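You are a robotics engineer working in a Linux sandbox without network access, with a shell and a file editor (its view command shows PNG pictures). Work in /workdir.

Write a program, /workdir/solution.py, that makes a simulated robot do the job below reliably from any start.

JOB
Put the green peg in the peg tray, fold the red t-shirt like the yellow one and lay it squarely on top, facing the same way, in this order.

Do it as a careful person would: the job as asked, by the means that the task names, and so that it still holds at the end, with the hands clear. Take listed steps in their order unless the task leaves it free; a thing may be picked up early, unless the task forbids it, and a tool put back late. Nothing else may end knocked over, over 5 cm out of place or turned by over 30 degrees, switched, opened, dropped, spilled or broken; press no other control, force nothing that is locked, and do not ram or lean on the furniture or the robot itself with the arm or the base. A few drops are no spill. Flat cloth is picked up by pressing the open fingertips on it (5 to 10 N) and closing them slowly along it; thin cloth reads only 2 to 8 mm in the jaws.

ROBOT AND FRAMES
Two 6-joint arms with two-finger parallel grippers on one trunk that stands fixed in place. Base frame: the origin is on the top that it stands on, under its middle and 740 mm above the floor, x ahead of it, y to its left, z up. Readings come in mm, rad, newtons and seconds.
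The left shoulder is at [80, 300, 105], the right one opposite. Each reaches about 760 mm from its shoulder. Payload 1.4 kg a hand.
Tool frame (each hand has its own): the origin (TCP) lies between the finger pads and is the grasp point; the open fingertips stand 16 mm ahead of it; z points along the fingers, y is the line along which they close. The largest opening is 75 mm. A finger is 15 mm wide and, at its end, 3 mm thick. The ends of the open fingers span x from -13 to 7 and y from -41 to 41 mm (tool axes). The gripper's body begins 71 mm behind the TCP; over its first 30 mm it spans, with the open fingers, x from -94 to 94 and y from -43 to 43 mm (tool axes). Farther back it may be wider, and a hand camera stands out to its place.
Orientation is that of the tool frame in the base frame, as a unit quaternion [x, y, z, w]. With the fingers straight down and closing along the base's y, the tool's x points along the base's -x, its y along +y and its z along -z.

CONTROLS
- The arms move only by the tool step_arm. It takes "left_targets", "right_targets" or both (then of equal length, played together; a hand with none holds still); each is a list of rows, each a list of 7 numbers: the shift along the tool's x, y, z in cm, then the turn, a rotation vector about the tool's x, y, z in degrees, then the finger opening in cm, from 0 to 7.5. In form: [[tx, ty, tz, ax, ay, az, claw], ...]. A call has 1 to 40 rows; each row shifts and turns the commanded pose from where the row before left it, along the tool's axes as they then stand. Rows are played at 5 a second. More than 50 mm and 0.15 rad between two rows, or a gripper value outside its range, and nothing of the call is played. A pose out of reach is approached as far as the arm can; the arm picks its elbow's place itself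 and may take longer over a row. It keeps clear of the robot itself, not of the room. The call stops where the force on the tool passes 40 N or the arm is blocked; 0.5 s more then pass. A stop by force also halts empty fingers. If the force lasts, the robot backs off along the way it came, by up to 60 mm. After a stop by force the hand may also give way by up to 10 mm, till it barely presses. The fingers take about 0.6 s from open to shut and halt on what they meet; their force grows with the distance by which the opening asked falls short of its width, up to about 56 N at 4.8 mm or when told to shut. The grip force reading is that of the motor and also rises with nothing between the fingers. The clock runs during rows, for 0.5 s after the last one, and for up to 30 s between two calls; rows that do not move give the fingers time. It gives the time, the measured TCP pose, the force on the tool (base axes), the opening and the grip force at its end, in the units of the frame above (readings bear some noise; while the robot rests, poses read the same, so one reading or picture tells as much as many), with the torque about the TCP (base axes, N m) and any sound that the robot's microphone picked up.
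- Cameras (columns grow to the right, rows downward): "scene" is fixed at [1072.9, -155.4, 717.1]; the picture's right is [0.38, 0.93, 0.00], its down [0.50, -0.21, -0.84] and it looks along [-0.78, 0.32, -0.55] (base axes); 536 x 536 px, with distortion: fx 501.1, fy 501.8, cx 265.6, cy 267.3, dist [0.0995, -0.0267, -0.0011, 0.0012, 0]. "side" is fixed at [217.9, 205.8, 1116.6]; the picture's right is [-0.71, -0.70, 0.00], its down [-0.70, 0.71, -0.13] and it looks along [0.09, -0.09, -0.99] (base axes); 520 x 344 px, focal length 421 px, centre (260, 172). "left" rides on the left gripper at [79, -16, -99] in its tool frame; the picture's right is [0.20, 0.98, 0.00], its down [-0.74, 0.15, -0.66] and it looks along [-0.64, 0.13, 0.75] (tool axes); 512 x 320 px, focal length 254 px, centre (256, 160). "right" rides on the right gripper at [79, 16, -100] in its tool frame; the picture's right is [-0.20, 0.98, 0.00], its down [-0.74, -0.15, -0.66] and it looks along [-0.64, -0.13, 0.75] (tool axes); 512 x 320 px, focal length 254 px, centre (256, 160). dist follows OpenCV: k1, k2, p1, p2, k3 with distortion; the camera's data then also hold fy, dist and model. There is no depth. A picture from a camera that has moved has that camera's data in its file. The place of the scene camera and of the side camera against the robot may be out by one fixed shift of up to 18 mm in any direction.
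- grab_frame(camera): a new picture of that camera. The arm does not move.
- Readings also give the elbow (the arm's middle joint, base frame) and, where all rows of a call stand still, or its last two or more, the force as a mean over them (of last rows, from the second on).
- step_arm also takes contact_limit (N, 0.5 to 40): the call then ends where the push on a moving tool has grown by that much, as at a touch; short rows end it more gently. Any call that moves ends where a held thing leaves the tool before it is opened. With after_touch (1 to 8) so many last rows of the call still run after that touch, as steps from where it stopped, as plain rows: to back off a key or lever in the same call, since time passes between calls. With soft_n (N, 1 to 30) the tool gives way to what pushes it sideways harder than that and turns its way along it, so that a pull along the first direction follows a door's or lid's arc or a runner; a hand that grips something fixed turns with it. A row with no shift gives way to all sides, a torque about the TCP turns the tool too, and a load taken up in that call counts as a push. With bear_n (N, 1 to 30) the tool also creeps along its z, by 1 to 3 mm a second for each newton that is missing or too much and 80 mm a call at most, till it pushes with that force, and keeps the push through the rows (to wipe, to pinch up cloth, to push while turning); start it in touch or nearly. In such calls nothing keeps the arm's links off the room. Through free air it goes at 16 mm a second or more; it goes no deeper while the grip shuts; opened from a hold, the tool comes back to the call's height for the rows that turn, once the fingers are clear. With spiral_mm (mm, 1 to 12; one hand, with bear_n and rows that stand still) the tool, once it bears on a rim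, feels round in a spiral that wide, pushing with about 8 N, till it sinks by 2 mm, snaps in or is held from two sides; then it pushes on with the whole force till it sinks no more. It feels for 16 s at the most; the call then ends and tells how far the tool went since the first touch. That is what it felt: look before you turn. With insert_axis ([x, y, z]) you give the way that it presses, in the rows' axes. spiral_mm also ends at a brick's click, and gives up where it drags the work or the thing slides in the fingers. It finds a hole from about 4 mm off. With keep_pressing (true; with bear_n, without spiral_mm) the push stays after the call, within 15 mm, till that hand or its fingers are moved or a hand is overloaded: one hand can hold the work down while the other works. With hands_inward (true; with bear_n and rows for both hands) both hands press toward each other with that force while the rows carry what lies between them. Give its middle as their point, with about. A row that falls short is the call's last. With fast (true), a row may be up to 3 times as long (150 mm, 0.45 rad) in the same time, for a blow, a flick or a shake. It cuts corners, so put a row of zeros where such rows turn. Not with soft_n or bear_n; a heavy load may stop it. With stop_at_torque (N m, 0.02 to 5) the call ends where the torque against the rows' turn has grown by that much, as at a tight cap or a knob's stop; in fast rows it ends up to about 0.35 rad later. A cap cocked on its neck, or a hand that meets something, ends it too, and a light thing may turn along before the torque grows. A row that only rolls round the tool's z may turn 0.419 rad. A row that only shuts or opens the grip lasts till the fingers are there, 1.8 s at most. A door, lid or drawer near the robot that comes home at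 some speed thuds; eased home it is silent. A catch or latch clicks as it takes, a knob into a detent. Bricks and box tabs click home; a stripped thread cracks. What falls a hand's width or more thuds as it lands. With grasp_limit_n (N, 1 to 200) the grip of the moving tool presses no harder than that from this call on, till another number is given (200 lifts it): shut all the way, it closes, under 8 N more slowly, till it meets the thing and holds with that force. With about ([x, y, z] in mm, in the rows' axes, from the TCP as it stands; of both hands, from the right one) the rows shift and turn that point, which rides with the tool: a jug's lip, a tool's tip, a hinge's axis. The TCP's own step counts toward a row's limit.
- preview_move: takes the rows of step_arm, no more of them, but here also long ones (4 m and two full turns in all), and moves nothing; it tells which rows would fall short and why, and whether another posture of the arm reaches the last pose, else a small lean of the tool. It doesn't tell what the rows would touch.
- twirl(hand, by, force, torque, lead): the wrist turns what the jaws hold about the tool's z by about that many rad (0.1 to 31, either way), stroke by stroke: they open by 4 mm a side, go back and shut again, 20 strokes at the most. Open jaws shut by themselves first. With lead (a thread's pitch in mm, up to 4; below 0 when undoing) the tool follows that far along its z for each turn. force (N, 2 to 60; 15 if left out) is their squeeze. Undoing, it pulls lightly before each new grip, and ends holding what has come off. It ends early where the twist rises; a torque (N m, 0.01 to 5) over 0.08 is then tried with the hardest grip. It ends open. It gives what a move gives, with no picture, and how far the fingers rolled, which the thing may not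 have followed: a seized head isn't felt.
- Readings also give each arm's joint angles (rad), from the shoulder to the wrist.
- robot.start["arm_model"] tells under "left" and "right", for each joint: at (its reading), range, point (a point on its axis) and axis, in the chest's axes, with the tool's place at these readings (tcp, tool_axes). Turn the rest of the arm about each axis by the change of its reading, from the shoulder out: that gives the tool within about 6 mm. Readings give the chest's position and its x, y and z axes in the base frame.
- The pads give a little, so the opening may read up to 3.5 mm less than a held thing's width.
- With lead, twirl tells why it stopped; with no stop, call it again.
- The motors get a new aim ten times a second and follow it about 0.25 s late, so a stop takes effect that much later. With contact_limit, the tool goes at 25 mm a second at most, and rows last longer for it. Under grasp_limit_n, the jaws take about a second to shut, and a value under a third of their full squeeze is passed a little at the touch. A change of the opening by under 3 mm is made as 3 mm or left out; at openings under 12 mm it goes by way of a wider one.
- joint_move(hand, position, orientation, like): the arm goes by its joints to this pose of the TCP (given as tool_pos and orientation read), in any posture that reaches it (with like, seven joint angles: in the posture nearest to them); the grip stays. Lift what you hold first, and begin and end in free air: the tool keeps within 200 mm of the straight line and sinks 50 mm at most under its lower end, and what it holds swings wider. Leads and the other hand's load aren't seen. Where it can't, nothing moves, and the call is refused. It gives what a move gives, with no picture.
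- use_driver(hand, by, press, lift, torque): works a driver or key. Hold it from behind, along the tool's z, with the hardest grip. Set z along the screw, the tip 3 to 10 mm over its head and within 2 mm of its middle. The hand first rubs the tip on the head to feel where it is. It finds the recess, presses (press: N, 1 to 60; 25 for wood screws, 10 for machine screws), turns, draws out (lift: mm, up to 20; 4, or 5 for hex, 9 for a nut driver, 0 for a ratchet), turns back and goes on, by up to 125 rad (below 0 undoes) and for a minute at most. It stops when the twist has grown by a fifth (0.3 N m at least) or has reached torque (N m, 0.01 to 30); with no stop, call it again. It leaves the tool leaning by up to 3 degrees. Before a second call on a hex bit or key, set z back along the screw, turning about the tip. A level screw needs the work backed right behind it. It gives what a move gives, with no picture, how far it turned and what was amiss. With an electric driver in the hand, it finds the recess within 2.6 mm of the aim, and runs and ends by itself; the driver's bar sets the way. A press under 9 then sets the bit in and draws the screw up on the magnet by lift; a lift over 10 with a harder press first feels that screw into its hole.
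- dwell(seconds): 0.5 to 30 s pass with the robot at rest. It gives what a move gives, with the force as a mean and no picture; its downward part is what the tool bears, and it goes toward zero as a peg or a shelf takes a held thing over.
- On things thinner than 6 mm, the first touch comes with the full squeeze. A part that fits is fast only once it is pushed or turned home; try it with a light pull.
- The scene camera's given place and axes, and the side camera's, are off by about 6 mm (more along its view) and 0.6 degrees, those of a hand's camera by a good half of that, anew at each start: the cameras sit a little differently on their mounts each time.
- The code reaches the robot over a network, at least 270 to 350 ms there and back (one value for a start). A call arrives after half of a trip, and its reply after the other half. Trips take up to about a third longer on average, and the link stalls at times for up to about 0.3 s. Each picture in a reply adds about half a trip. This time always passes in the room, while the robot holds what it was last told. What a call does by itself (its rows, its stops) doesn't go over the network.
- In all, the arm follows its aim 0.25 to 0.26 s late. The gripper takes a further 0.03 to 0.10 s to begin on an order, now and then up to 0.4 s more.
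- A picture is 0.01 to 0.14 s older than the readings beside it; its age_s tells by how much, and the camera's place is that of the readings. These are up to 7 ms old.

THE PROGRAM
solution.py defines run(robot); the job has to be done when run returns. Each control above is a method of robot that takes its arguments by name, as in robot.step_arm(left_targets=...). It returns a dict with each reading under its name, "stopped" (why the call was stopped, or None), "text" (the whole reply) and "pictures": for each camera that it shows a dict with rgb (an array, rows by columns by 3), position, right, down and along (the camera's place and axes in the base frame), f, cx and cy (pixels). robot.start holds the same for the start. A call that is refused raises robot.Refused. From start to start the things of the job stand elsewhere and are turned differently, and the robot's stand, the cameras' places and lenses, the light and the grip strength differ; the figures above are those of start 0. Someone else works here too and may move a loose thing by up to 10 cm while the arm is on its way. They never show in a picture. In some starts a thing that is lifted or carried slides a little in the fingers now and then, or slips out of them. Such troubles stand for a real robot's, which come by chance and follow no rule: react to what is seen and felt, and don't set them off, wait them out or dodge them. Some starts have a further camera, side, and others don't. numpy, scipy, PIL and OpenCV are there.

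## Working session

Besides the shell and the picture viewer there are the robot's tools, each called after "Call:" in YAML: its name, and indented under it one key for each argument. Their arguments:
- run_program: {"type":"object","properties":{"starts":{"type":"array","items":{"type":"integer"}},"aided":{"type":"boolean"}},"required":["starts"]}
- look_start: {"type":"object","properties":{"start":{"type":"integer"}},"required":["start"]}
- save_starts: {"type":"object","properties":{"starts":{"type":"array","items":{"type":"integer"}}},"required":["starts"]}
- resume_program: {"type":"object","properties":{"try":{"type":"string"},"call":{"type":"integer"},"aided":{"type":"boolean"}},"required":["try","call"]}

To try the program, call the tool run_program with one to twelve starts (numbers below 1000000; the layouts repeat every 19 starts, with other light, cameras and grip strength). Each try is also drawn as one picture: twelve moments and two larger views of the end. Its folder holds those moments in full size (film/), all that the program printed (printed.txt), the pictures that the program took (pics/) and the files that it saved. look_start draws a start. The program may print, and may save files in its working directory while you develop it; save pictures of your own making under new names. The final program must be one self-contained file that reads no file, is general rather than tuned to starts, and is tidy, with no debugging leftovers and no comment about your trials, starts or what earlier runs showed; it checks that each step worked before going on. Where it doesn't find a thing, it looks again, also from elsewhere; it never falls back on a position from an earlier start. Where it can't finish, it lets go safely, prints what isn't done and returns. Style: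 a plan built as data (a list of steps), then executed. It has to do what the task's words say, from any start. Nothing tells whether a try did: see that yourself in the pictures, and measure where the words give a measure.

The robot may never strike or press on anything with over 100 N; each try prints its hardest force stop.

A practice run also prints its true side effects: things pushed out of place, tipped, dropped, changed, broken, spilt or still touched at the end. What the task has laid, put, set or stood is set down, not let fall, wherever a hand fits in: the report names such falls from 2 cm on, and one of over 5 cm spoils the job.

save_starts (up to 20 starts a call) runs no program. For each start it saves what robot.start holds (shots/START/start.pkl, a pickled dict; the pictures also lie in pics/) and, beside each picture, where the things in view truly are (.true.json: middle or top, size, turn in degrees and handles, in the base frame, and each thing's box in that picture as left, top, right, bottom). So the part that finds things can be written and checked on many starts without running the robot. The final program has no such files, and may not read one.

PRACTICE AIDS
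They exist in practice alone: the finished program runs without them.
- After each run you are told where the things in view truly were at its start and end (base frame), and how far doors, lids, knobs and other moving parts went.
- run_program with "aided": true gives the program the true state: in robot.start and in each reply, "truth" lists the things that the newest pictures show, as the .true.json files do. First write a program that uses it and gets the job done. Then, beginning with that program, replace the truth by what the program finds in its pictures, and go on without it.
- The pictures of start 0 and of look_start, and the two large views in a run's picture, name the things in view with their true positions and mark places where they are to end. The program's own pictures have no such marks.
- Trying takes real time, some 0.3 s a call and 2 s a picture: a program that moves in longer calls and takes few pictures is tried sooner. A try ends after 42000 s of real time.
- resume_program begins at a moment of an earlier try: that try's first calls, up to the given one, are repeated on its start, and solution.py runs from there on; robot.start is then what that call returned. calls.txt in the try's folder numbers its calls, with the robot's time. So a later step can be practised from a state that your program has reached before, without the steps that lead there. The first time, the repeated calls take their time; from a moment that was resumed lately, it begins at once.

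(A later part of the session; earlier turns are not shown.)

```bash
cd /workdir; ls; ls src dev; wc -l src/*
```

```text
dev
log.txt
pics
runs
shots
solution.py
src
start0
dev:
balls.pkl
base.py
bstats.py
chk1.py
col.pkl
col.py
e1.py
e2.py
e3.py
e4.py
ed.py
fake.py
fake2.py
fin.py
fit2.py
fit3.py
fit4.py
fitcol.py
fitj.py
kin.py
last.py
m_scene_0.png
m_scene_1.png
m_scene_2.png
m_side_0.png
m_side_1.png
m_side_2.png
mk.sh
mont.py
mot0.py
o.png
o1.png
o2.png
o5.png
opt0.py
ortho.py
pinchstats.py
r10.py
r11.py
r12.py
r13.py
r14.py
r15.py
r16.py
r17.py
r19.py
rep.py
show.py
src_011
src_012
src_013
src_014
src_015
src_016
src_017
t1.py
t10.py
t11.py
t12.py
t13.py
t14.py
t15.py
t16.py
t17.py
t2.py
t3.py
t4.py
t5.py
t6.py
t7.py
t8.py
t9.py
tips.py
tr.py
tr2.py
vt.py

src:
1_kin.py
2_arms.py
3_see.py
4_work.py
5_job.py
dbg.py
mk.sh
  193 src/1_kin.py
  174 src/2_arms.py
  231 src/3_see.py
  204 src/4_work.py
  381 src/5_job.py
   89 src/dbg.py
    2 src/mk.sh
 1274 total
```

```bash
cd /workdir; cat src/1_kin.py src/2_arms.py
```

```text
"""Put the green peg in its tray, then fold the red t-shirt and lay it on the pile.

Lengths are in mm.  All places are in the table's frame: the base frame turned so that ALONG runs
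along the table's front edge, toward the pile, and INWARD away from that edge.  A hand's place is
that of its fingertips.
"""
import contextlib
import itertools
import math
import re
from collections import namedtuple

import cv2
import numpy as np
from scipy import ndimage
from scipy.spatial.transform import Rotation

# ---------------------------------------------------------------------------------- geometry

ALONG, INWARD, UP = np.eye(3)
FLAT = np.array([1.0, 1.0, 0.0])


def at(x, y, z=0.0):
    return np.array([x, y, z], float)


def length(vector):
    return float(np.linalg.norm(vector))


def unit(vector):
    return vector / max(length(vector), 1e-9)


def toward(angle):
    return at(math.cos(angle), math.sin(angle))


def bearing(vector):
    return math.atan2(vector[1], vector[0])


def left_of(vector):
    return at(-vector[1], vector[0])


def turned(angle):
    return np.column_stack([toward(angle), left_of(toward(angle)), UP])


def wrapped(angle, period=2 * math.pi):
    return (angle + period / 2) % period - period / 2


# -------------------------------------------------------------------------------- kinematics

HANDS = ("left", "right")
MOUNT_ANGLE = math.pi / 4
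TO_TABLE = turned(-MOUNT_ANGLE)
FOOT = {"left": TO_TABLE @ at(60, 300), "right": TO_TABLE @ at(60, -300)}
POLE = unit(TO_TABLE @ at(-0.28, 0, 1))
TIP = at(-3, 0, 16)
SHOULDER_OUT, SHOULDER_UP, UPPER_ARM, FOREARM, FOREARM_BEND = 20.0, 105.0, 264.0, 252.2, 0.2402
WRIST, HAND, CRANK = 74.0, 166.3 + TIP[2], 44.0 + TIP[0]
LOW = np.array([-2.5 - MOUNT_ANGLE, -1.53, 0.30, -1.535, -1.535, -2.059])
HIGH = np.array([2.5 - MOUNT_ANGLE, 2.05, 3.05, 1.535, 1.535, 2.059])
PARKED = {"left": np.array([0.55, -0.55, 1.9, 1.0, 0, 0]), "right": np.array([-1.45, -0.45, 1.8, 1.0, 0, 0])}

# Balls that cover a hand (tool axes) and, after them, the links behind it.
HAND_BALLS = np.array([[79, 0, -99], [30, 0, -120], [-44, 0, -105], [-70, 0, -88], [-20, 0, -45], [-44, 0, -166]]) - TIP
RADII = np.array([24, 18, 50, 40, 28, 45, 40, 48, 40, 42, 45, 55, 45.0])


def chain(hand, joints):
    """Fingertip places, tool axes and covering balls for rows of (pan, shoulder, elbow, pitch, yaw, roll)."""
    pan, lift, bend, pitch, yaw, roll = np.atleast_2d(joints).T[:, :, None]
    out, side = np.cos(pan) * ALONG + np.sin(pan) * INWARD, np.cos(pan) * INWARD - np.sin(pan) * ALONG

    def ray(angle):
        return np.sin(angle) * out + np.cos(angle) * UP

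    shoulder = FOOT[hand] + SHOULDER_UP * UP + SHOULDER_OUT * out
    elbow = shoulder + UPPER_ARM * ray(lift)
    wrist = elbow + FOREARM * ray(lift + bend - FOREARM_BEND)
    link, belly = ray(lift + bend + pitch), ray(lift + bend + pitch + math.pi / 2)
    knuckle = wrist + WRIST * link
    z, flank = np.cos(yaw) * link + np.sin(yaw) * side, np.cos(yaw) * side - np.sin(yaw) * link
    x, y = np.cos(roll) * belly + np.sin(roll) * flank, np.cos(roll) * flank - np.sin(roll) * belly
    tips, axes = knuckle + HAND * z + CRANK * x, np.stack([x, y, z], 2)
    links = [knuckle - 55 * belly, wrist, wrist - 35 * belly, (2 * wrist + elbow) / 3, (wrist + 2 * elbow) / 3,
             elbow, (elbow + shoulder) / 2]
    balls = np.concatenate([tips[:, None] + np.einsum("nij,kj->nki", axes, HAND_BALLS), np.stack(links, 1)], 1)
    return tips, axes, balls


def pose_of(hand, joints):
    tips, axes, _ = chain(hand, joints)
    return tips[0], axes[0]


def reach_with(hand, tip, wrists):
    """Joints that bring the fingertips to tip with each row of (slope, yaw, roll), and the spans they need."""
    slope, yaw, roll = wrists.T
    ahead = WRIST + HAND * np.cos(yaw) - CRANK * np.sin(roll) * np.sin(yaw)
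    aside = HAND * np.sin(yaw) + CRANK * np.sin(roll) * np.cos(yaw)
    offset = (tip - FOOT[hand]) * FLAT
    swing = np.arcsin(np.clip(aside / max(length(offset), 1.0), -0.99, 0.99))
    out = length(offset) * np.cos(swing) - SHOULDER_OUT - ahead * np.sin(slope) - CRANK * np.cos(roll) * np.cos(slope)
    up = tip[2] - SHOULDER_UP - ahead * np.cos(slope) + CRANK * np.cos(roll) * np.sin(slope)
    span = np.hypot(out, up)
    cosine = np.clip((span ** 2 - UPPER_ARM ** 2 - FOREARM ** 2) / (2 * UPPER_ARM * FOREARM), -0.999, 0.9999)
    bend = np.arccos(cosine) + FOREARM_BEND
    lift = np.arctan2(out, up) - np.arctan2(FOREARM * np.sqrt(1 - cosine ** 2), UPPER_ARM + FOREARM * cosine)
    return np.stack([bearing(offset) - swing, lift, bend, slope - lift - bend, yaw, roll], 1), span


def joints_for(hand, tip, axes):
    x, _, z = axes.T
    out = unit((tip - HAND * z - CRANK * x - FOOT[hand]) * FLAT)
    slope = wrapped(math.atan2(z @ out, z[2]) - 2.5) + 2.5
    belly = math.cos(slope) * out - math.sin(slope) * UP
    yaw = math.asin(np.clip(z @ left_of(out), -1, 1))
    roll = math.atan2(x @ np.cross(z, belly), x @ belly)
    return reach_with(hand, tip, np.array([[slope, yaw, roll]]))[0][0]


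# A hand's goal: where its fingertips go, and wishes (line in the tool, its direction, weight) for its attitude.
Goal = namedtuple("Goal", "tip wishes")
CLOSING, FINGERS = np.eye(3)[1:]


def gripping(tip, closing, pointing=-UP):
    """The goal with the fingers pointing that way and both fingertips level on the line of closing."""
    return Goal(tip, [(CLOSING, closing, at(4, 4, 30)), (FINGERS, unit(pointing), 2.0)])


def strain(hand, goal, wrists, boxes):
    """How far each candidate wrist misses the wishes, the joint ranges and the room it needs; and its balls."""
    joints, span = reach_with(hand, goal.tip, wrists)
    _, axes, balls = chain(hand, joints)
    near = balls[:, :9]
    terms = [weight * (axes @ line - direction) for line, direction, weight in goal.wishes]
    terms.append(0.6 * np.maximum(0, span - 498)[:, None])
    terms.append(60 * np.maximum(0, np.maximum(LOW + 0.1 - joints, joints - HIGH + 0.1)))
    girth = np.interp(balls[:, :, 2], (130, 190), (78, 62))
    overlaps = [RADII + 5 - balls[:, :, 2], RADII + girth - np.linalg.norm(np.cross(balls, POLE), axis=2)]
    for other, foot in FOOT.items():
        count, room = (6, 80) if other == hand else (9, 70)
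        overlaps.append(RADII[:count] + room - np.linalg.norm((balls[:, :count] - foot) * FLAT, axis=2))
    for box in boxes:
        outside = np.abs((near - box.centre * FLAT) @ turned(box.angle)) - at(*np.divide(box.size, 2), box.centre[2])
        overlaps.append(RADII[:9] + 5 - np.linalg.norm(np.maximum(0, outside), axis=2))
    return np.concatenate(terms + [0.3 * np.maximum(0, overlap) for overlap in overlaps], 1), balls


def solve(goals, start, boxes, idle=None, keep=0.25):
    """The posture near start that best meets the hands' goals, and its remaining strain."""
    first = np.concatenate([[start[hand][1:4].sum(), *start[hand][4:]] for hand in goals])
    count = len(first)
    resting = [chain(hand, joints)[2] for hand, joints in (idle or {}).items()]

    def residuals(wrists):
        terms, bodies = [keep * (wrists - first)], list(resting)
        for index, (hand, goal) in enumerate(goals.items()):
            term, balls = strain(hand, goal, wrists[:, 3 * index:3 * index + 3], boxes)
            terms.append(term)
            bodies.append(balls)
        if len(bodies) == 2:
            gaps = np.linalg.norm(bodies[0][:, :, None] - bodies[1][:, None], axis=3) - RADII[:, None] - RADII
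            terms.append(0.15 * np.maximum(0, 35 - gaps).reshape(len(wrists), -1))
        return np.concatenate(terms, 1)

    wrists, probes = first, np.vstack([np.zeros(count), 1e-5 * np.eye(count)])
    for _ in range(30):
        rows = residuals(wrists + probes)
        slopes = (rows[1:] - rows[0]) / 1e-5
        step = -np.linalg.solve(slopes @ slopes.T + 0.3 * np.eye(count), slopes @ rows[0])
        trials = wrists + np.outer([0, 1, 0.5, 0.25, 0.1, 0.03], step * min(1, 0.5 / (np.abs(step).max() + 1e-9)))
        costs = (residuals(trials) ** 2).sum(1)
        wrists = trials[costs.argmin()]
        if costs.min() > costs[0] - 1e-3:
            break
    posture = {hand: reach_with(hand, goal.tip, wrists[None, 3 * index:3 * index + 3])[0][0]
               for index, (hand, goal) in enumerate(goals.items())}
    return posture, float((residuals(wrists[None])[0, count:] ** 2).sum())


def solve_afresh(hand, goal, boxes):
    """One arm's best joints for a goal, from whichever way round the wrist gets there."""
    slope = 2.9 - max(0.0, goal.tip[2] - 100) / 250
    seeds = reach_with(hand, goal.tip, np.array([[slope, 0, roll] for roll in (-1.4, 0, 1.4)]))[0]
    return min((solve({hand: goal}, {hand: seed}, boxes, keep=0.02) for seed in seeds), key=lambda found: found[1])


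# ------------------------------------------------------------------------------------ motion

FRICTION = np.radians([0.45, 0.8, 0.9, 2.2, 2.0, 1.3])
SAG = np.radians([0, 0.3, -0.2, 0.6, 0, 0])
STIFFNESS = 1000.0 * np.array([80, 80, 80, 10, 10, 10])
FULL_STEP, FULL_TURN, MOST_ROWS, WATCHED_ROWS = 46.0, 0.14, 40, 14
CLEAR_HEIGHT, DEEPEST, HOLDING, FIRM = 115.0, 46.0, 0.7, 1.8

# A stretch of motion: postures to pass, the finger opening at its end, and the longest step of a row.
Leg = namedtuple("Leg", "postures opening step rows", defaults=(FULL_STEP, 1))


class Setback(Exception):
    """A step did not go as planned; the scene has to be looked at again."""


class Unseen(Setback):
    """A thing does not show in the pictures; it has to be looked for from other places."""


def pressing(posture, force):
    """The aim at which the soft joints make the fingertips bear straight down with force."""
    aims = {}
    for hand, joints in posture.items():
        heights = chain(hand, joints + np.vstack([np.zeros(6), 1e-4 * np.eye(6)]))[0][:, 2]
        levers = (heights[1:] - heights[0]) / 1e-4
        aims[hand] = joints - min(force, DEEPEST / (levers ** 2 / STIFFNESS).sum()) * levers / STIFFNESS
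    return aims


def paced(aims, leg):
    """Poses along the joint aims, for each hand, spaced evenly and no farther apart than the leg allows."""
    knots = np.arange(len(aims))
    fine = np.linspace(0, knots[-1], 16 * knots[-1] + 1)

    def between(hand, places):
        joints = np.array([aim[hand] for aim in aims])
        return chain(hand, np.stack([np.interp(places, knots, column) for column in joints.T], 1))[:2]

    effort = np.full(len(fine) - 1, 1e-6)
    for hand in aims[0]:
        tips, axes = between(hand, fine)
        turns = np.arccos(np.clip((np.einsum("nij,nij->n", axes[1:], axes[:-1]) - 1) / 2, -1, 1))
        shifts = np.linalg.norm(np.diff(tips, axis=0), axis=1)
        effort = np.maximum(effort, np.maximum(shifts / leg.step, turns / (FULL_TURN * max(1, leg.step / FULL_STEP))))
    total = np.concatenate([[0], np.cumsum(effort)])
    marks = np.linspace(0, total[-1], max(math.ceil(total[-1]), leg.rows) + 1)[1:]
    return {hand: list(zip(*between(hand, np.interp(marks, total, fine)))) for hand in aims[0]}


def rejoining(pose, step):
    """Two steps that lead from a pose to one of a path."""
    turn = Rotation.from_matrix(pose[1].T @ step[1]).as_rotvec()
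    return [(pose[0] + part * (step[0] - pose[0]), pose[1] @ Rotation.from_rotvec(part * turn).as_matrix(), step[2])
            for part in (1 / 3, 2 / 3)]


class Arms:
    """Plans and plays the arms' moves, aiming each joint ahead by what its friction holds back."""

    def __init__(self, robot):
        self.robot, self.reading, self.boxes, self.astray = robot, robot.start, [], set()
        self.aim = {hand: self.pose(hand) for hand in HANDS}
        self.claw = {hand: min(75.0, self.opening(hand)) for hand in HANDS}
        self.lead = {hand: np.array([FRICTION - SAG, -FRICTION - SAG]) for hand in HANDS}

    def pose(self, hand):
        axes = TO_TABLE @ Rotation.from_quat(self.reading[hand + "_orientation"]).as_matrix()
        return TO_TABLE @ self.reading[hand + "_tool_pos"] + axes @ TIP, axes

    def opening(self, hand):
        return self.reading[hand + "_opening"]

    def posture(self, hands=HANDS):
        return {hand: joints_for(hand, *self.pose(hand)) for hand in hands}

    def through(self, posture, stations, idle=None):
        """The postures that meet each station's goals in turn, from posture on, and their mean strain."""
        if idle is None:
            idle = self.posture([hand for hand in HANDS if hand not in posture])
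        postures, total = [], 0.0
        for goals in stations:
            posture, cost = solve(goals, posture, self.boxes, idle)
            postures.append(posture)
            total += cost
        return postures, total / len(stations)

    def shifted(self, posture, shift):
        """The posture with the fingertips moved by shift (one for all, or one a hand) in the same attitude."""
        goals = {}
        for hand, joints in posture.items():
            tip, axes = pose_of(hand, joints)
            goals[hand] = Goal(tip + (shift[hand] if isinstance(shift, dict) else shift),
                               [(CLOSING, axes[:, 1], at(8, 8, 30)), (FINGERS, axes[:, 2], 4.0)])
        return self.through(posture, [goals])[0][0]

    def raised(self, posture, height=CLEAR_HEIGHT):
        return self.shifted(posture, {hand: UP * max(0.0, height - pose_of(hand, joints)[0][2])
                                      for hand, joints in posture.items()})

    def travel(self, posture, opening):
        """Go to posture from above, over everything on the table."""
        way = [self.raised(self.posture(posture)), self.raised(posture), self.shifted(posture, 12 * UP)]
        self.move([Leg(way[:1], None), Leg(way[1:], opening), Leg([posture], opening, 12)], learn=True)

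    def park(self):
        if any(np.abs(joints - PARKED[hand]).max() > 0.15 for hand, joints in self.posture().items()):
            self.move([Leg([self.raised(self.posture()), PARKED], None)])

    def move(self, legs, learn=False, **options):
        """Play the legs.  With learn, they end in free air: note how far the joints trail their aims there.

        After a call that broke off, that tells where the aim has got to instead.
        """
        hands = list(legs[0].postures[0])
        posture = self.posture(hands)
        aims = [{hand: joints_for(hand, *self.aim[hand]) for hand in hands}]
        lead = {hand: aims[0][hand] - posture[hand] for hand in hands}
        run_up = {hand: np.zeros(6) for hand in hands}
        claw, paths = dict(self.claw), {hand: [] for hand in hands}
        for leg in legs:
            aims = aims[-1:]
            for following in leg.postures:
                for hand in hands:
                    change = following[hand] - posture[hand]
                    run_up[hand] = change + np.where(change * run_up[hand] >= 0, run_up[hand], 0)
                    lead[hand] = np.select([change > 0.002, change < -0.002], self.lead[hand], lead[hand])
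                posture = following
                aims.append({hand: np.clip(posture[hand] + lead[hand], LOW + 0.01, HIGH - 0.01) for hand in hands})
            for hand, poses in paced(aims, leg).items():
                openings = np.linspace(claw[hand], claw[hand] if leg.opening is None else leg.opening, len(poses) + 1)
                paths[hand] += [(*pose, opening) for pose, opening in zip(poses, openings[1:])]
                claw[hand] = openings[-1]
        self.play(paths, fast=any(leg.step > FULL_STEP for leg in legs), **options)
        for hand, joints in self.posture(hands if learn else []).items():
            if hand in self.astray:
                self.aim[hand], self.astray = pose_of(hand, joints + lead[hand]), self.astray - {hand}
                continue
            for known, moved in zip(self.lead[hand], (run_up[hand] > 0.03, run_up[hand] < -0.03)):
                known[moved] += 0.6 * np.clip(aims[-1][hand] - joints - known, -FRICTION, FRICTION)[moved]

    def rows(self, hand, path):
        rows = []
        for tip, axes, opening in path:
            last_tip, last_axes = self.aim[hand]
            shift = last_axes.T @ (tip - axes @ TIP - last_tip) + TIP
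            turn = Rotation.from_matrix(last_axes.T @ axes).as_rotvec(degrees=True)
            rows.append([*(shift / 10).tolist(), *turn.tolist(), float(opening) / 10])
            self.aim[hand], self.claw[hand] = (tip, axes), opening
        return rows

    def play(self, paths, most=MOST_ROWS, **options):
        """Play each hand's poses in calls of at most so many rows; a thing that only shifts in the fingers does not end them."""
        while any(paths.values()):
            count = max(map(len, paths.values()))
            done = math.ceil(count / math.ceil(count / most))
            rows = {hand + "_targets": self.rows(hand, path[:done]) for hand, path in paths.items()}
            try:
                self.reading = self.robot.step_arm(**rows, **options)
            except self.robot.Refused as refusal:
                self.reading = dict(self.robot.dwell(seconds=0.5), stopped=str(refusal))
            stopped = self.reading["stopped"]
            if stopped or "out of reach" in self.reading["text"]:
                self.aim.update({hand: self.pose(hand) for hand in paths})
                shifted = re.search(r"row (\d+).*left the tool", stopped or "")
                if not shifted or min(map(self.opening, paths)) < HOLDING:
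                    self.astray |= set(paths)
                    raise Setback(stopped or "a pose was out of reach")
                done = int(shifted[1]) - 1
            paths = {hand: path[done:] for hand, path in paths.items()}
            if stopped:
                paths = {hand: rejoining(self.aim[hand], path[0]) + path for hand, path in paths.items()}
```

```bash
cd /workdir; cat src/3_see.py src/4_work.py
```

```text
# ------------------------------------------------------------------------------------ vision

CELL, GRID_CORNER, GRID_SHAPE = 2.0, at(-230, -500), (390, 620)

# Colours as (least hue, greatest hue, least saturation), measured against the bare table.
HUES = {"red": (-35, 25, 0.27), "brown": (22, 62, 0.17), "yellow": (58, 100, 0.21), "green": (100, 178, 0.13),
        "blue": (190, 280, 0.17)}
TRAY_COLOURS = ("brown", "blue", "green")
COLLAR, NECKLINE = 57.0, 40.0

# A rectangular thing: the middle of its top, the bearing of its length, and (length, width).
Box = namedtuple("Box", "centre angle size")


def cell_of(point):
    return np.round((point - GRID_CORNER)[..., :2] / CELL).astype(int)


def place_of(cells):
    return GRID_CORNER + CELL * np.asarray(cells, float) @ np.eye(2, 3)


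GRID = place_of(np.dstack(np.indices(GRID_SHAPE)[::-1]))


def window(field, point, half):
    """The part of a map that lies within half cells of point; zero beyond the map."""
    column, row = cell_of(point)
    return cv2.warpAffine(field, np.float32([[1, 0, half - column], [0, 1, half - row]]), (2 * half + 1,) * 2)


class View:
    """A picture, with what is needed to lay it out as a map of the table."""

    def __init__(self, camera, picture, arms, white=np.array([0.06, 0.16, 5.0]), shift=0.0):
        self.picture = picture
        self.position = TO_TABLE @ picture["position"] + shift
        self.axes = TO_TABLE @ np.column_stack([picture[name] for name in ("right", "down", "along")])
        logs = np.log(cv2.GaussianBlur(np.float32(picture["rgb"]), (0, 0), 0.7) + 4)
        self.tones = np.dstack([logs[..., 0] - logs[..., 1], logs[..., 1] - logs[..., 2], logs.mean(2)])
        self.clear = self.unhidden(camera, arms)
        self.white = self.table_tone(white)

    def pixels(self, points):
        x, y, depth = np.moveaxis((points - self.position) @ self.axes, -1, 0)
        x, y = x / np.maximum(depth, 1), y / np.maximum(depth, 1)
        if "dist" in self.picture:
            k1, k2, p1, p2, k3 = self.picture["dist"]
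            square = np.minimum(x * x + y * y, 1.5)
            gain = 1 + square * (k1 + square * (k2 + square * k3))
            x, y = (x * gain + 2 * p1 * x * y + p2 * (square + 2 * x * x),
                    y * gain + 2 * p2 * x * y + p1 * (square + 2 * y * y))
        focal = self.picture["f"]
        pixels = np.stack([self.picture["cx"] + focal * x, self.picture["cy"] + self.picture.get("fy", focal) * y], -1)
        return np.where(depth[..., None] > 1, np.clip(pixels - 0.5, -5000, 5000), -5000).astype(np.float32)

    def unhidden(self, camera, arms):
        """Which pixels the robot itself does not cover."""
        clear = np.ones(self.tones.shape[:2], np.uint8)
        balls = [(height * POLE, 45 if height < 40 else 16) for height in range(20, 900, 20)]
        for hand, joints in arms.posture().items():
            tip, axes = arms.pose(hand)
            if hand == camera:
                gap = arms.opening(hand) / 2
                solids = [[(x, side * y, z) for z, xs, ys in ((3, (-13, 13), (gap - 3, gap + 7)),
                                                              (-40, (-20, 22), (gap - 3, gap + 22)),
                                                              (-75, (-20, 22), (gap - 3, gap + 27)))
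                           for x in xs for y in ys] for side in (-1, 1)]
                solids.append([(x, y, z) for x in (-60, 14) for y in (-52, 52) for z in (-70, -95)])
                for solid in solids:
                    cv2.fillConvexPoly(clear, cv2.convexHull(np.int32(self.pixels(tip + solid @ axes.T))), 0)
            else:
                balls += list(zip(chain(hand, joints)[2][0], RADII))
                balls += [(tip + axes @ at(0, side * arms.opening(hand) / 2, -20), 20) for side in (-1, 1)]
            balls += [(FOOT[hand] + height * UP, 55) for height in (30, 100, 170)]
        rows, columns = np.indices(clear.shape)[:, 1::3, 1::3]
        rays = np.dstack([columns - self.picture["cx"], rows - self.picture["cy"], np.full(rows.shape, self.picture["f"])])
        rays = rays @ self.axes.T / np.linalg.norm(rays, axis=2, keepdims=True)
        centres, radii = (np.array(column) for column in zip(*balls))
        tangents = np.sqrt(np.maximum(1, ((centres - self.position) ** 2).sum(1) - (radii + 12) ** 2))
        free = np.uint8((rays @ (centres - self.position).T < tangents).all(2))
        return clear * cv2.resize(free, clear.shape[::-1], interpolation=cv2.INTER_NEAREST)

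    def sample(self, height):
        """The tones on the level plane at height, and where they are known."""
        pixels = self.pixels(GRID + height * UP)
        return cv2.remap(self.tones, pixels, None, cv2.INTER_LINEAR), cv2.remap(self.clear, pixels, None, cv2.INTER_NEAREST)

    def table_tone(self, usual):
        """The tone of the bare table, or the usual one where too little of it shows."""
        tones, known = self.sample(0)
        pale = tones[(known > 0) & (np.abs(tones[..., 0]) < 0.25) & (np.abs(tones[..., 1] - 0.12) < 0.32)
                     & (np.abs(GRID[..., 1] + 80) < 250)]
        return np.median(pale[pale[:, 2] >= np.median(pale[:, 2])], 0) if len(pale) > 400 else usual

    def map(self, colours, height):
        """Evidence for the colours on the plane at height: 1 where seen, -1 where not, 0 where unknown."""
        tones, known = self.sample(height)
        a, b, _ = np.moveaxis(tones - self.white, -1, 0)
        hue, saturation = (np.degrees(np.arctan2(b, a)) + 60) % 360 - 60, np.hypot(a, b)
        strength = np.max([saturation / least * ((hue > low) & (hue < high))
                           for low, high, least in map(HUES.get, colours)], 0)
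        return np.float32(np.clip(4 * (strength - 1), -1, 1) * known)

    def collar(self, near, up, reach):
        """The middle of the collar's round seams near a point, and how clearly they show (0 to 1)."""
        angles, steps = np.linspace(-1.3, 1.3, 60), np.arange(-reach, reach + 1, CELL)
        arc = np.outer(-np.cos(angles), up) + np.outer(np.sin(angles), left_of(up))
        centres = (near + steps[:, None, None] * up + steps[:, None] * left_of(up)).reshape(-1, 3)
        distance = length(near - self.position)
        light = cv2.GaussianBlur(self.tones[..., 2], (0, 0), 0.7 * self.picture["f"] / distance)
        red = np.float32(self.clear * (self.tones[..., 0] - self.white[0] > HUES["red"][2]))

        def ring(image, radius):
            values = cv2.remap(image, self.pixels(centres[:, None] + radius * arc), None, cv2.INTER_LINEAR)
            return ndimage.uniform_filter1d(values, 5, axis=1)

        def seam(radius):
            flanks = np.array([[ring(light, radius + give + side) - ring(light, radius + give) for give in (-2, 0, 2)]
                               for side in (-5, 5)])
            darker = (flanks.min(0) - 0.3 * np.ptp(flanks, axis=0)).max(0)
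            return (np.clip(darker / 0.05, -0.3, 1) * ring(red, radius + 6)).mean(1)

        scores = 0.6 * seam(COLLAR) + 0.4 * seam(NECKLINE) if distance < 500 else seam(COLLAR)
        scores = ndimage.gaussian_filter(scores.reshape(len(steps), -1), 0.7).ravel()
        best = (scores - 0.1 * ((centres - near) ** 2).sum(1) / reach ** 2).argmax()
        return centres[best], float(scores[best])

    def rim(self, colour, height, point, outward):
        """How far beyond point, going outward, a patch of colour ends."""
        steps = np.arange(-70.0, 71.0)
        band = point + steps[:, None, None] * outward + np.arange(-24.0, 25.0, 2)[:, None] * left_of(outward)
        cells = np.float32((band - GRID_CORNER)[..., :2] / CELL)
        profile = cv2.remap(self.map([colour], height), cells, None, cv2.INTER_LINEAR).mean(1)
        drops = np.correlate(profile, np.sign(np.arange(8, -9, -1)) / 16, "valid")
        if drops.max() < 0.6:
            raise Setback("the edge of the %s thing is not where it was" % colour)
        return steps[8 + drops.argmax()]

    def front_edge(self):
        """How far inward the table's front edge lies: where the bare top ends."""
        tones, known = self.sample(0)
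        a, b, light = np.moveaxis(tones - self.white, -1, 0)
        bare = known * np.where((np.hypot(a, b) < 0.1) & (light > -0.45), 1.0, -1.0)
        rise = np.cumsum(bare[:, np.abs(GRID[0, :, 0] - 300) < 450].sum(1))
        sharpness = rise[20:] - 2 * rise[10:-10] + rise[:-20]
        return GRID[10 + sharpness[:GRID_SHAPE[0] // 3].argmax(), 0, 1] + CELL / 2


def agreement(field, pattern, slack):
    """The shift of pattern, from the middle of field, at which both agree best, and how well (-1 to 1)."""
    overlap = cv2.matchTemplate(np.abs(field), np.abs(pattern), cv2.TM_CCORR)
    scores = cv2.matchTemplate(field, pattern, cv2.TM_CCORR) / (overlap + 0.05 * np.abs(pattern).sum() + 1e-6)
    shifts = CELL * (np.dstack(np.indices(scores.shape)[::-1]) - len(scores) // 2)
    best = np.unravel_index((scores - 0.02 * (shifts ** 2).sum(2) / slack ** 2).argmax(), scores.shape)
    return at(*shifts[best]), float(scores[best])


def fit_shape(field, corners, centre, angles, reach, slack=60.0, margin=12.0):
    """Where near centre, and at which of the angles, a polygon best matches a map; and how well."""
    half = int((np.linalg.norm(corners, axis=1).max() + margin) / CELL) + 2
    part, best = window(field, centre, half + int(reach / CELL)), None
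    for angle in angles:
        inside = np.zeros((2 * half + 1,) * 2, np.uint8)
        cv2.fillPoly(inside, [np.int32(16 * (corners @ turned(angle)[:2, :2].T / CELL + half))], 1, shift=4)
        depth = ndimage.distance_transform_edt(inside) * CELL
        around = ndimage.distance_transform_edt(1 - inside) * CELL <= margin
        pattern = np.where(inside, np.where(depth <= margin, 1.0, 0.15), -1.0 * around)
        shift, score = agreement(part, np.float32(pattern), slack)
        if best is None or score > best[2]:
            best = (place_of(cell_of(centre)) + shift + centre[2] * UP, angle, score)
    return best


def corners_of(size):
    return np.array([[1, 1], [-1, 1], [-1, -1], [1, -1]]) * np.divide(size, 2)


def blobs(field, least_area):
    """The outlines of the patches in a map, largest first; hidden cells count as the nearest known ones."""
    gap, nearest = ndimage.distance_transform_edt(field == 0, return_indices=True)
    mask = np.uint8((field[tuple(nearest)] > 0) & (gap < 25))
    mask = cv2.morphologyEx(cv2.morphologyEx(mask, cv2.MORPH_CLOSE, np.ones((3, 3))), cv2.MORPH_OPEN, np.ones((3, 3)))
    contours = sorted(cv2.findContours(mask, cv2.RETR_EXTERNAL, cv2.CHAIN_APPROX_NONE)[0], key=cv2.contourArea, reverse=True)
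    return [evenly(place_of(contour[:, 0])) for contour in contours if cv2.contourArea(contour) * CELL ** 2 >= least_area]


def evenly(outline):
    """The closed outline, smoothed, with one point to a millimetre; it runs clockwise."""
    outline = ndimage.uniform_filter1d(outline, 3, axis=0, mode="wrap")
    arcs = np.concatenate([[0], np.cumsum(np.linalg.norm(outline - np.roll(outline, -1, 0), axis=1))])
    return np.column_stack([np.interp(np.arange(arcs[-1]), arcs[:-1], column, period=arcs[-1]) for column in outline.T])


def stretch(outline, point, start, end):
    """The part of an outline from start to end millimetres on from point, which count clockwise."""
    nearest = np.linalg.norm(outline - point, axis=1).argmin()
    return outline[(nearest + np.arange(start, end, np.sign(end - start))) % len(outline)]


def line_through(points):
    """A point on the line that most of the points lie on, and its direction from the first to the last."""
    dx, dy, x, y = cv2.fitLine(np.float32(points[:, :2]), cv2.DIST_L1, 0, 0.01, 0.01).ravel()
    return at(x, y), at(dx, dy) * np.sign(at(dx, dy) @ (points[-1] - points[0]) or 1)


def crossing(outline, point, direction):
    """Where the line from point in a direction last leaves an outline."""
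    aside = np.abs((outline - point) @ left_of(direction))
    return point + direction * ((outline[aside < aside.min() + 3] - point) @ direction).max()


def box_round(outline, height=0.0):
    centre, size, degrees = cv2.minAreaRect(np.float32(outline[:, :2]))
    angle = math.radians(degrees) + (math.pi / 2 if size[1] > size[0] else 0)
    return Box(at(*centre, height), wrapped(angle, math.pi), (max(size), min(size)))


def farthest(outline, direction):
    """The end of an outline in a direction."""
    extent = outline @ unit(direction)
    ends = outline[extent > extent.max() - 3]
    return ends[np.linalg.norm(ends - outline[extent.argmax()], axis=1) < 25].mean(0)


def inward_at(outline, point, radius=45):
    """The direction from a point on an outline into the shape."""
    near = stretch(outline, point, -radius, radius)
    return unit(6 * left_of(unit(near[0] - near[-1])) + near.mean(0) - point)


# ------------------------------------------------------------------------- looking and taking

HOVER, PRESS = 42.0, 5.0
LOOKOUTS = (-0.6, -1.4, -2.0)

# Where the fingers go down: their middle, the line along which they close, their opening, how far the hand moves
# while they close, so that one finger can stay where it is, the way they should point, and the tool axes found for it.
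Pinch = namedtuple("Pinch", "point closing opening sweep pointing axes", defaults=(np.zeros(3), -UP, None))

# A place for each hand, with the turn since the pinch and the way the fingers point.  With a hinge, the hand may
# only swing about that line of the cloth.
Station = namedtuple("Station", "places turn pointing hinge", defaults=(0.0, -UP, None))


def attitude(closing, pointing):
    tilt = np.cross(-UP, unit(pointing))
    upright = np.column_stack([left_of(closing), closing, -UP])
    return Rotation.from_rotvec(unit(tilt) * math.asin(min(1.0, length(tilt)))).as_matrix() @ upright


def goal_at(station, hand, pinch, miss):
    turn = turned(station.turn)
    wishes = list(zip(np.eye(3), attitude(turn @ pinch.closing, station.pointing).T, (1, 1, 1.5)))
    if station.hinge is not None:
        wishes.append((station.hinge @ pinch.axes, turn @ station.hinge, 3))
    return Goal(station.places[hand] + miss, wishes)


class Bench:
    """The robot at its table: looks at it, and takes hold of things where the hand cameras see them.

    The overview is the picture of a fixed camera.  A hand's miss is what has to be added to a place in the overview
    for that hand to get there.
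    """

    def __init__(self, robot):
        self.robot, self.arms = robot, Arms(robot)
        self.whites = {camera: View(camera, picture, self.arms).white
                       for camera, picture in robot.start["pictures"].items()}
        self.fixed = [camera for camera in ("side", "scene") if camera in self.whites]
        self.offset, self.views, self.edge = np.zeros(3), [], None
        self.misses = {hand: np.zeros(3) for hand in HANDS}
        self.pinches, self.posture, self.pending, self.taken, self.least = {}, {}, [], None, FIRM

    def grab(self, camera):
        picture = self.robot.grab_frame(camera=camera)["pictures"][camera]
        view = View(camera, picture, self.arms, self.whites[camera], self.offset * (camera == self.fixed[0]))
        self.whites[camera] = view.white
        return view

    def look(self, all_round=False):
        """Take a new overview with the arms out of the way; all round, other pictures fill in what it does not show."""
        arms, others = self.arms, []
        arms.park()
        for angle in LOOKOUTS if all_round else ():
            goal = gripping(FOOT["left"] + 270 * toward(angle) + 220 * UP, left_of(toward(angle)))
            arms.travel(solve_afresh("left", goal, arms.boxes)[0], 0)
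            others.append(self.grab("left"))
        arms.park()
        self.views = [self.grab(camera) for camera in self.fixed[:1 + all_round]] + others
        self.edge = self.views[0].front_edge()

    def map(self, colours, height, views=None):
        """The map from the first of the views that sees each cell; without views, of what lies on the table."""
        field = np.zeros(GRID_SHAPE, np.float32)
        for view in views or self.views:
            field = np.where(field == 0, view.map(colours, height), field)
        return np.where(GRID[..., 1] < self.edge - (35 if views else 0), np.float32(0 if views else -1), field)

    def find_box(self, colours, height, sizes):
        """The patch of these colours whose length and width lie within sizes."""
        for views in [self.views] + [[view] for view in self.views[1:]]:
            field = self.map(colours, height, views) * (GRID[..., 1] > self.edge)
            for outline in blobs(field, 0.5 * sizes[0][0] * sizes[1][0]):
                box = box_round(outline, height)
                if all(low <= side <= high for side, (low, high) in zip(box.size, sizes)):
                    angles = box.angle + np.radians(np.arange(-6, 7, 1.5))
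                    return Box(*fit_shape(field, corners_of(box.size), box.centre, angles, 10)[:2], box.size)
        raise Unseen("nothing %s of the right size is in view" % colours[0])

    def find_again(self, view, colours, box, slack=25.0):
        """The box as a hand camera sees it from close by."""
        centre, angle, score = fit_shape(self.map(colours, box.centre[2], [view]), corners_of(box.size), box.centre,
                                         box.angle + np.radians(np.arange(-12, 13, 2)), 50, slack)
        if score < 0.5:
            raise Setback("the %s thing is not where it was" % colours[0])
        return Box(centre, angle, box.size)

    def cloth(self, height=3.0):
        outlines = blobs(self.map(["red"], height), 8000)
        if not outlines:
            raise Unseen("the red t-shirt is not in view")
        return outlines[0]

    def miss(self, hand, view, point, height):
        """How far from its place in the overview the hand's camera sees the cloth around point."""
        half, reach = 70, 22
        known = CELL * np.round(self.misses[hand] / CELL)
        seen = window(self.map(["red"], height, [view]), point + known, half)
        spread = cv2.getGaussianKernel(2 * half + 1, 50 / CELL)
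        shift, score = agreement(window(self.map(["red"], height, self.views[:1]), point, half + reach),
                                 np.float32(seen * (spread @ spread.T)), 18.0)
        if score < 0.6:
            raise Setback("the cloth is not where it was")
        ray = point - view.position
        doubt = 1 / (1 + (1.3 * ray[2] / length(ray * FLAT)) ** 4)
        return known - shift + doubt * (shift @ unit(ray * FLAT)) * unit(ray * FLAT)

    def stance(self, pinches, route=()):
        """The posture for the pinches, and the pinches with the hands the way round that also suits the route."""
        arms, options, best = self.arms, [], None
        for hand, pinch in pinches.items():
            goals = [gripping(pinch.point, side * pinch.closing, pinch.pointing) for side in (1, -1)]
            options.append([(hand, goal, solve_afresh(hand, goal, arms.boxes)[0][hand]) for goal in goals])
        stations = [station for leg in route for station in leg.postures][1::2]
        for choice in itertools.product(*options):
            goals = {hand: goal for hand, goal, _ in choice}
            posture = arms.through({hand: joints for hand, _, joints in choice}, [goals])[0][0]
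            (posture,), cost = arms.through(posture, [goals])
            chosen = {hand: pinch._replace(closing=goals[hand].wishes[0][1], axes=pose_of(hand, posture[hand])[1])
                      for hand, pinch in pinches.items()}
            cost = 3 * cost + 0.1 * sum(joints[5] ** 2 for joints in posture.values())
            if stations and (best is None or cost < best[0]):
                cost += 2 * arms.through(posture, [{hand: goal_at(one, hand, pinch, 0) for hand, pinch in chosen.items()}
                                                   for one in stations])[1]
            if best is None or cost < best[0]:
                best = cost, posture, chosen
        return best[1:]

    def line_up(self, posture, height, aside=None):
        """Hover over the pinches, or aside from them, and find each hand's miss there.  Returns the hands' views."""
        arms, opening = self.arms, max(pinch.opening for pinch in self.pinches.values())
        arms.travel(arms.shifted(posture, {hand: self.misses[hand] + HOVER * UP + (aside or {}).get(hand, 0)
                                           for hand in posture}), opening)
        views = {hand: self.grab(hand) for hand in posture}
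        self.misses.update({hand: self.miss(hand, view, self.pinches[hand].point, height) for hand, view in views.items()})
        return views

    def settle(self, posture, opening):
        """Bring the fingertips to just over the posture, correcting for where the joints come to rest."""
        arms = self.arms
        for height in (30, 20):
            arms.move([Leg([arms.shifted(posture, height * UP)], opening, 12)], learn=True)
            if all(length((arms.pose(hand)[0] - pose_of(hand, joints)[0]) * FLAT) < 3 for hand, joints in posture.items()):
                break

    def pinch(self, posture):
        """Press the open fingertips on the cloth and close them along it.  A slight hold will do only at a second go."""
        arms, opening = self.arms, max(pinch.opening for pinch in self.pinches.values())
        posture = arms.shifted(posture, self.misses)
        closed = arms.shifted(posture, {hand: pinch.sweep for hand, pinch in self.pinches.items()})
        self.settle(posture, opening)
        arms.move([Leg([arms.shifted(posture, 8 * UP)], opening, 14), Leg([posture], opening, 9),
                   Leg([pressing(posture, PRESS)], opening, 16), Leg([pressing(arms.shifted(closed, -5 * UP), PRESS)], 0, rows=4)])
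        if min(map(arms.opening, self.pinches)) < self.least:
            self.least = HOLDING
            raise Setback("the fingers caught too little cloth")
        self.least, self.posture, self.taken = FIRM, closed, arms.shifted(closed, 15 * UP)
        self.pending = [Leg([arms.shifted(closed, 10 * UP)], 0)]

    def take(self, pinches, route, height=3.0):
        """Pinch the cloth so that it can be led along the route."""
        posture, self.pinches = self.stance(pinches, route)
        self.line_up(posture, height)
        self.pinch(posture)

    def lead(self, route):
        """Take the hands along the route's stations."""
        legs, self.pending = self.pending, []
        for leg in route:
            stations = [{hand: goal_at(station, hand, pinch, self.misses[hand]) for hand, pinch in self.pinches.items()}
                        for station in leg.postures]
            legs.append(leg._replace(postures=self.arms.through(self.posture, stations)[0]))
            self.posture = legs[-1].postures[-1]
        self.arms.move(legs, most=WATCHED_ROWS)
        if route[-1].opening == 0 and min(map(self.arms.opening, self.pinches)) < HOLDING:
            raise Setback("the cloth slipped from the fingers")

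    def release(self, last, opening, brush=np.zeros(3)):
        """Open the fingers at the last station, moving along brush, and lift them away."""
        middle, self.taken = sum(last.places.values()) / len(last.places), None

        def moved(shift, apart=0):
            return [last._replace(places={hand: place + shift + unit(place - middle) * max(0, apart - length(place - middle))
                                          for hand, place in last.places.items()})]

        try:
            self.lead([Leg(moved(0.4 * brush + UP), opening, rows=2), Leg(moved(brush + 14 * UP), opening, 25),
                       Leg(moved(1.2 * brush + 45 * UP) + moved(1.3 * brush + 100 * UP, 120), opening)])
        except Setback:
            self.let_go()

    def let_go(self):
        """Open the hands and lift them clear.  What they hold up in the air is first set down where it was taken."""
        arms, taken, self.taken = self.arms, self.taken, None
        tips = [arms.pose(hand)[0] for hand in taken or () if arms.opening(hand) > HOLDING]
        if any(tip[2] > 90 or tip[1] < self.edge + 30 for tip in tips):
            with contextlib.suppress(Setback):
                arms.travel(taken, None)
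        posture = arms.posture()
        arms.move([Leg([arms.shifted(posture, 2 * UP)], 40, rows=3), Leg([arms.raised(posture)], 40, 30)],
                  learn=True, grasp_limit_n=200)
```

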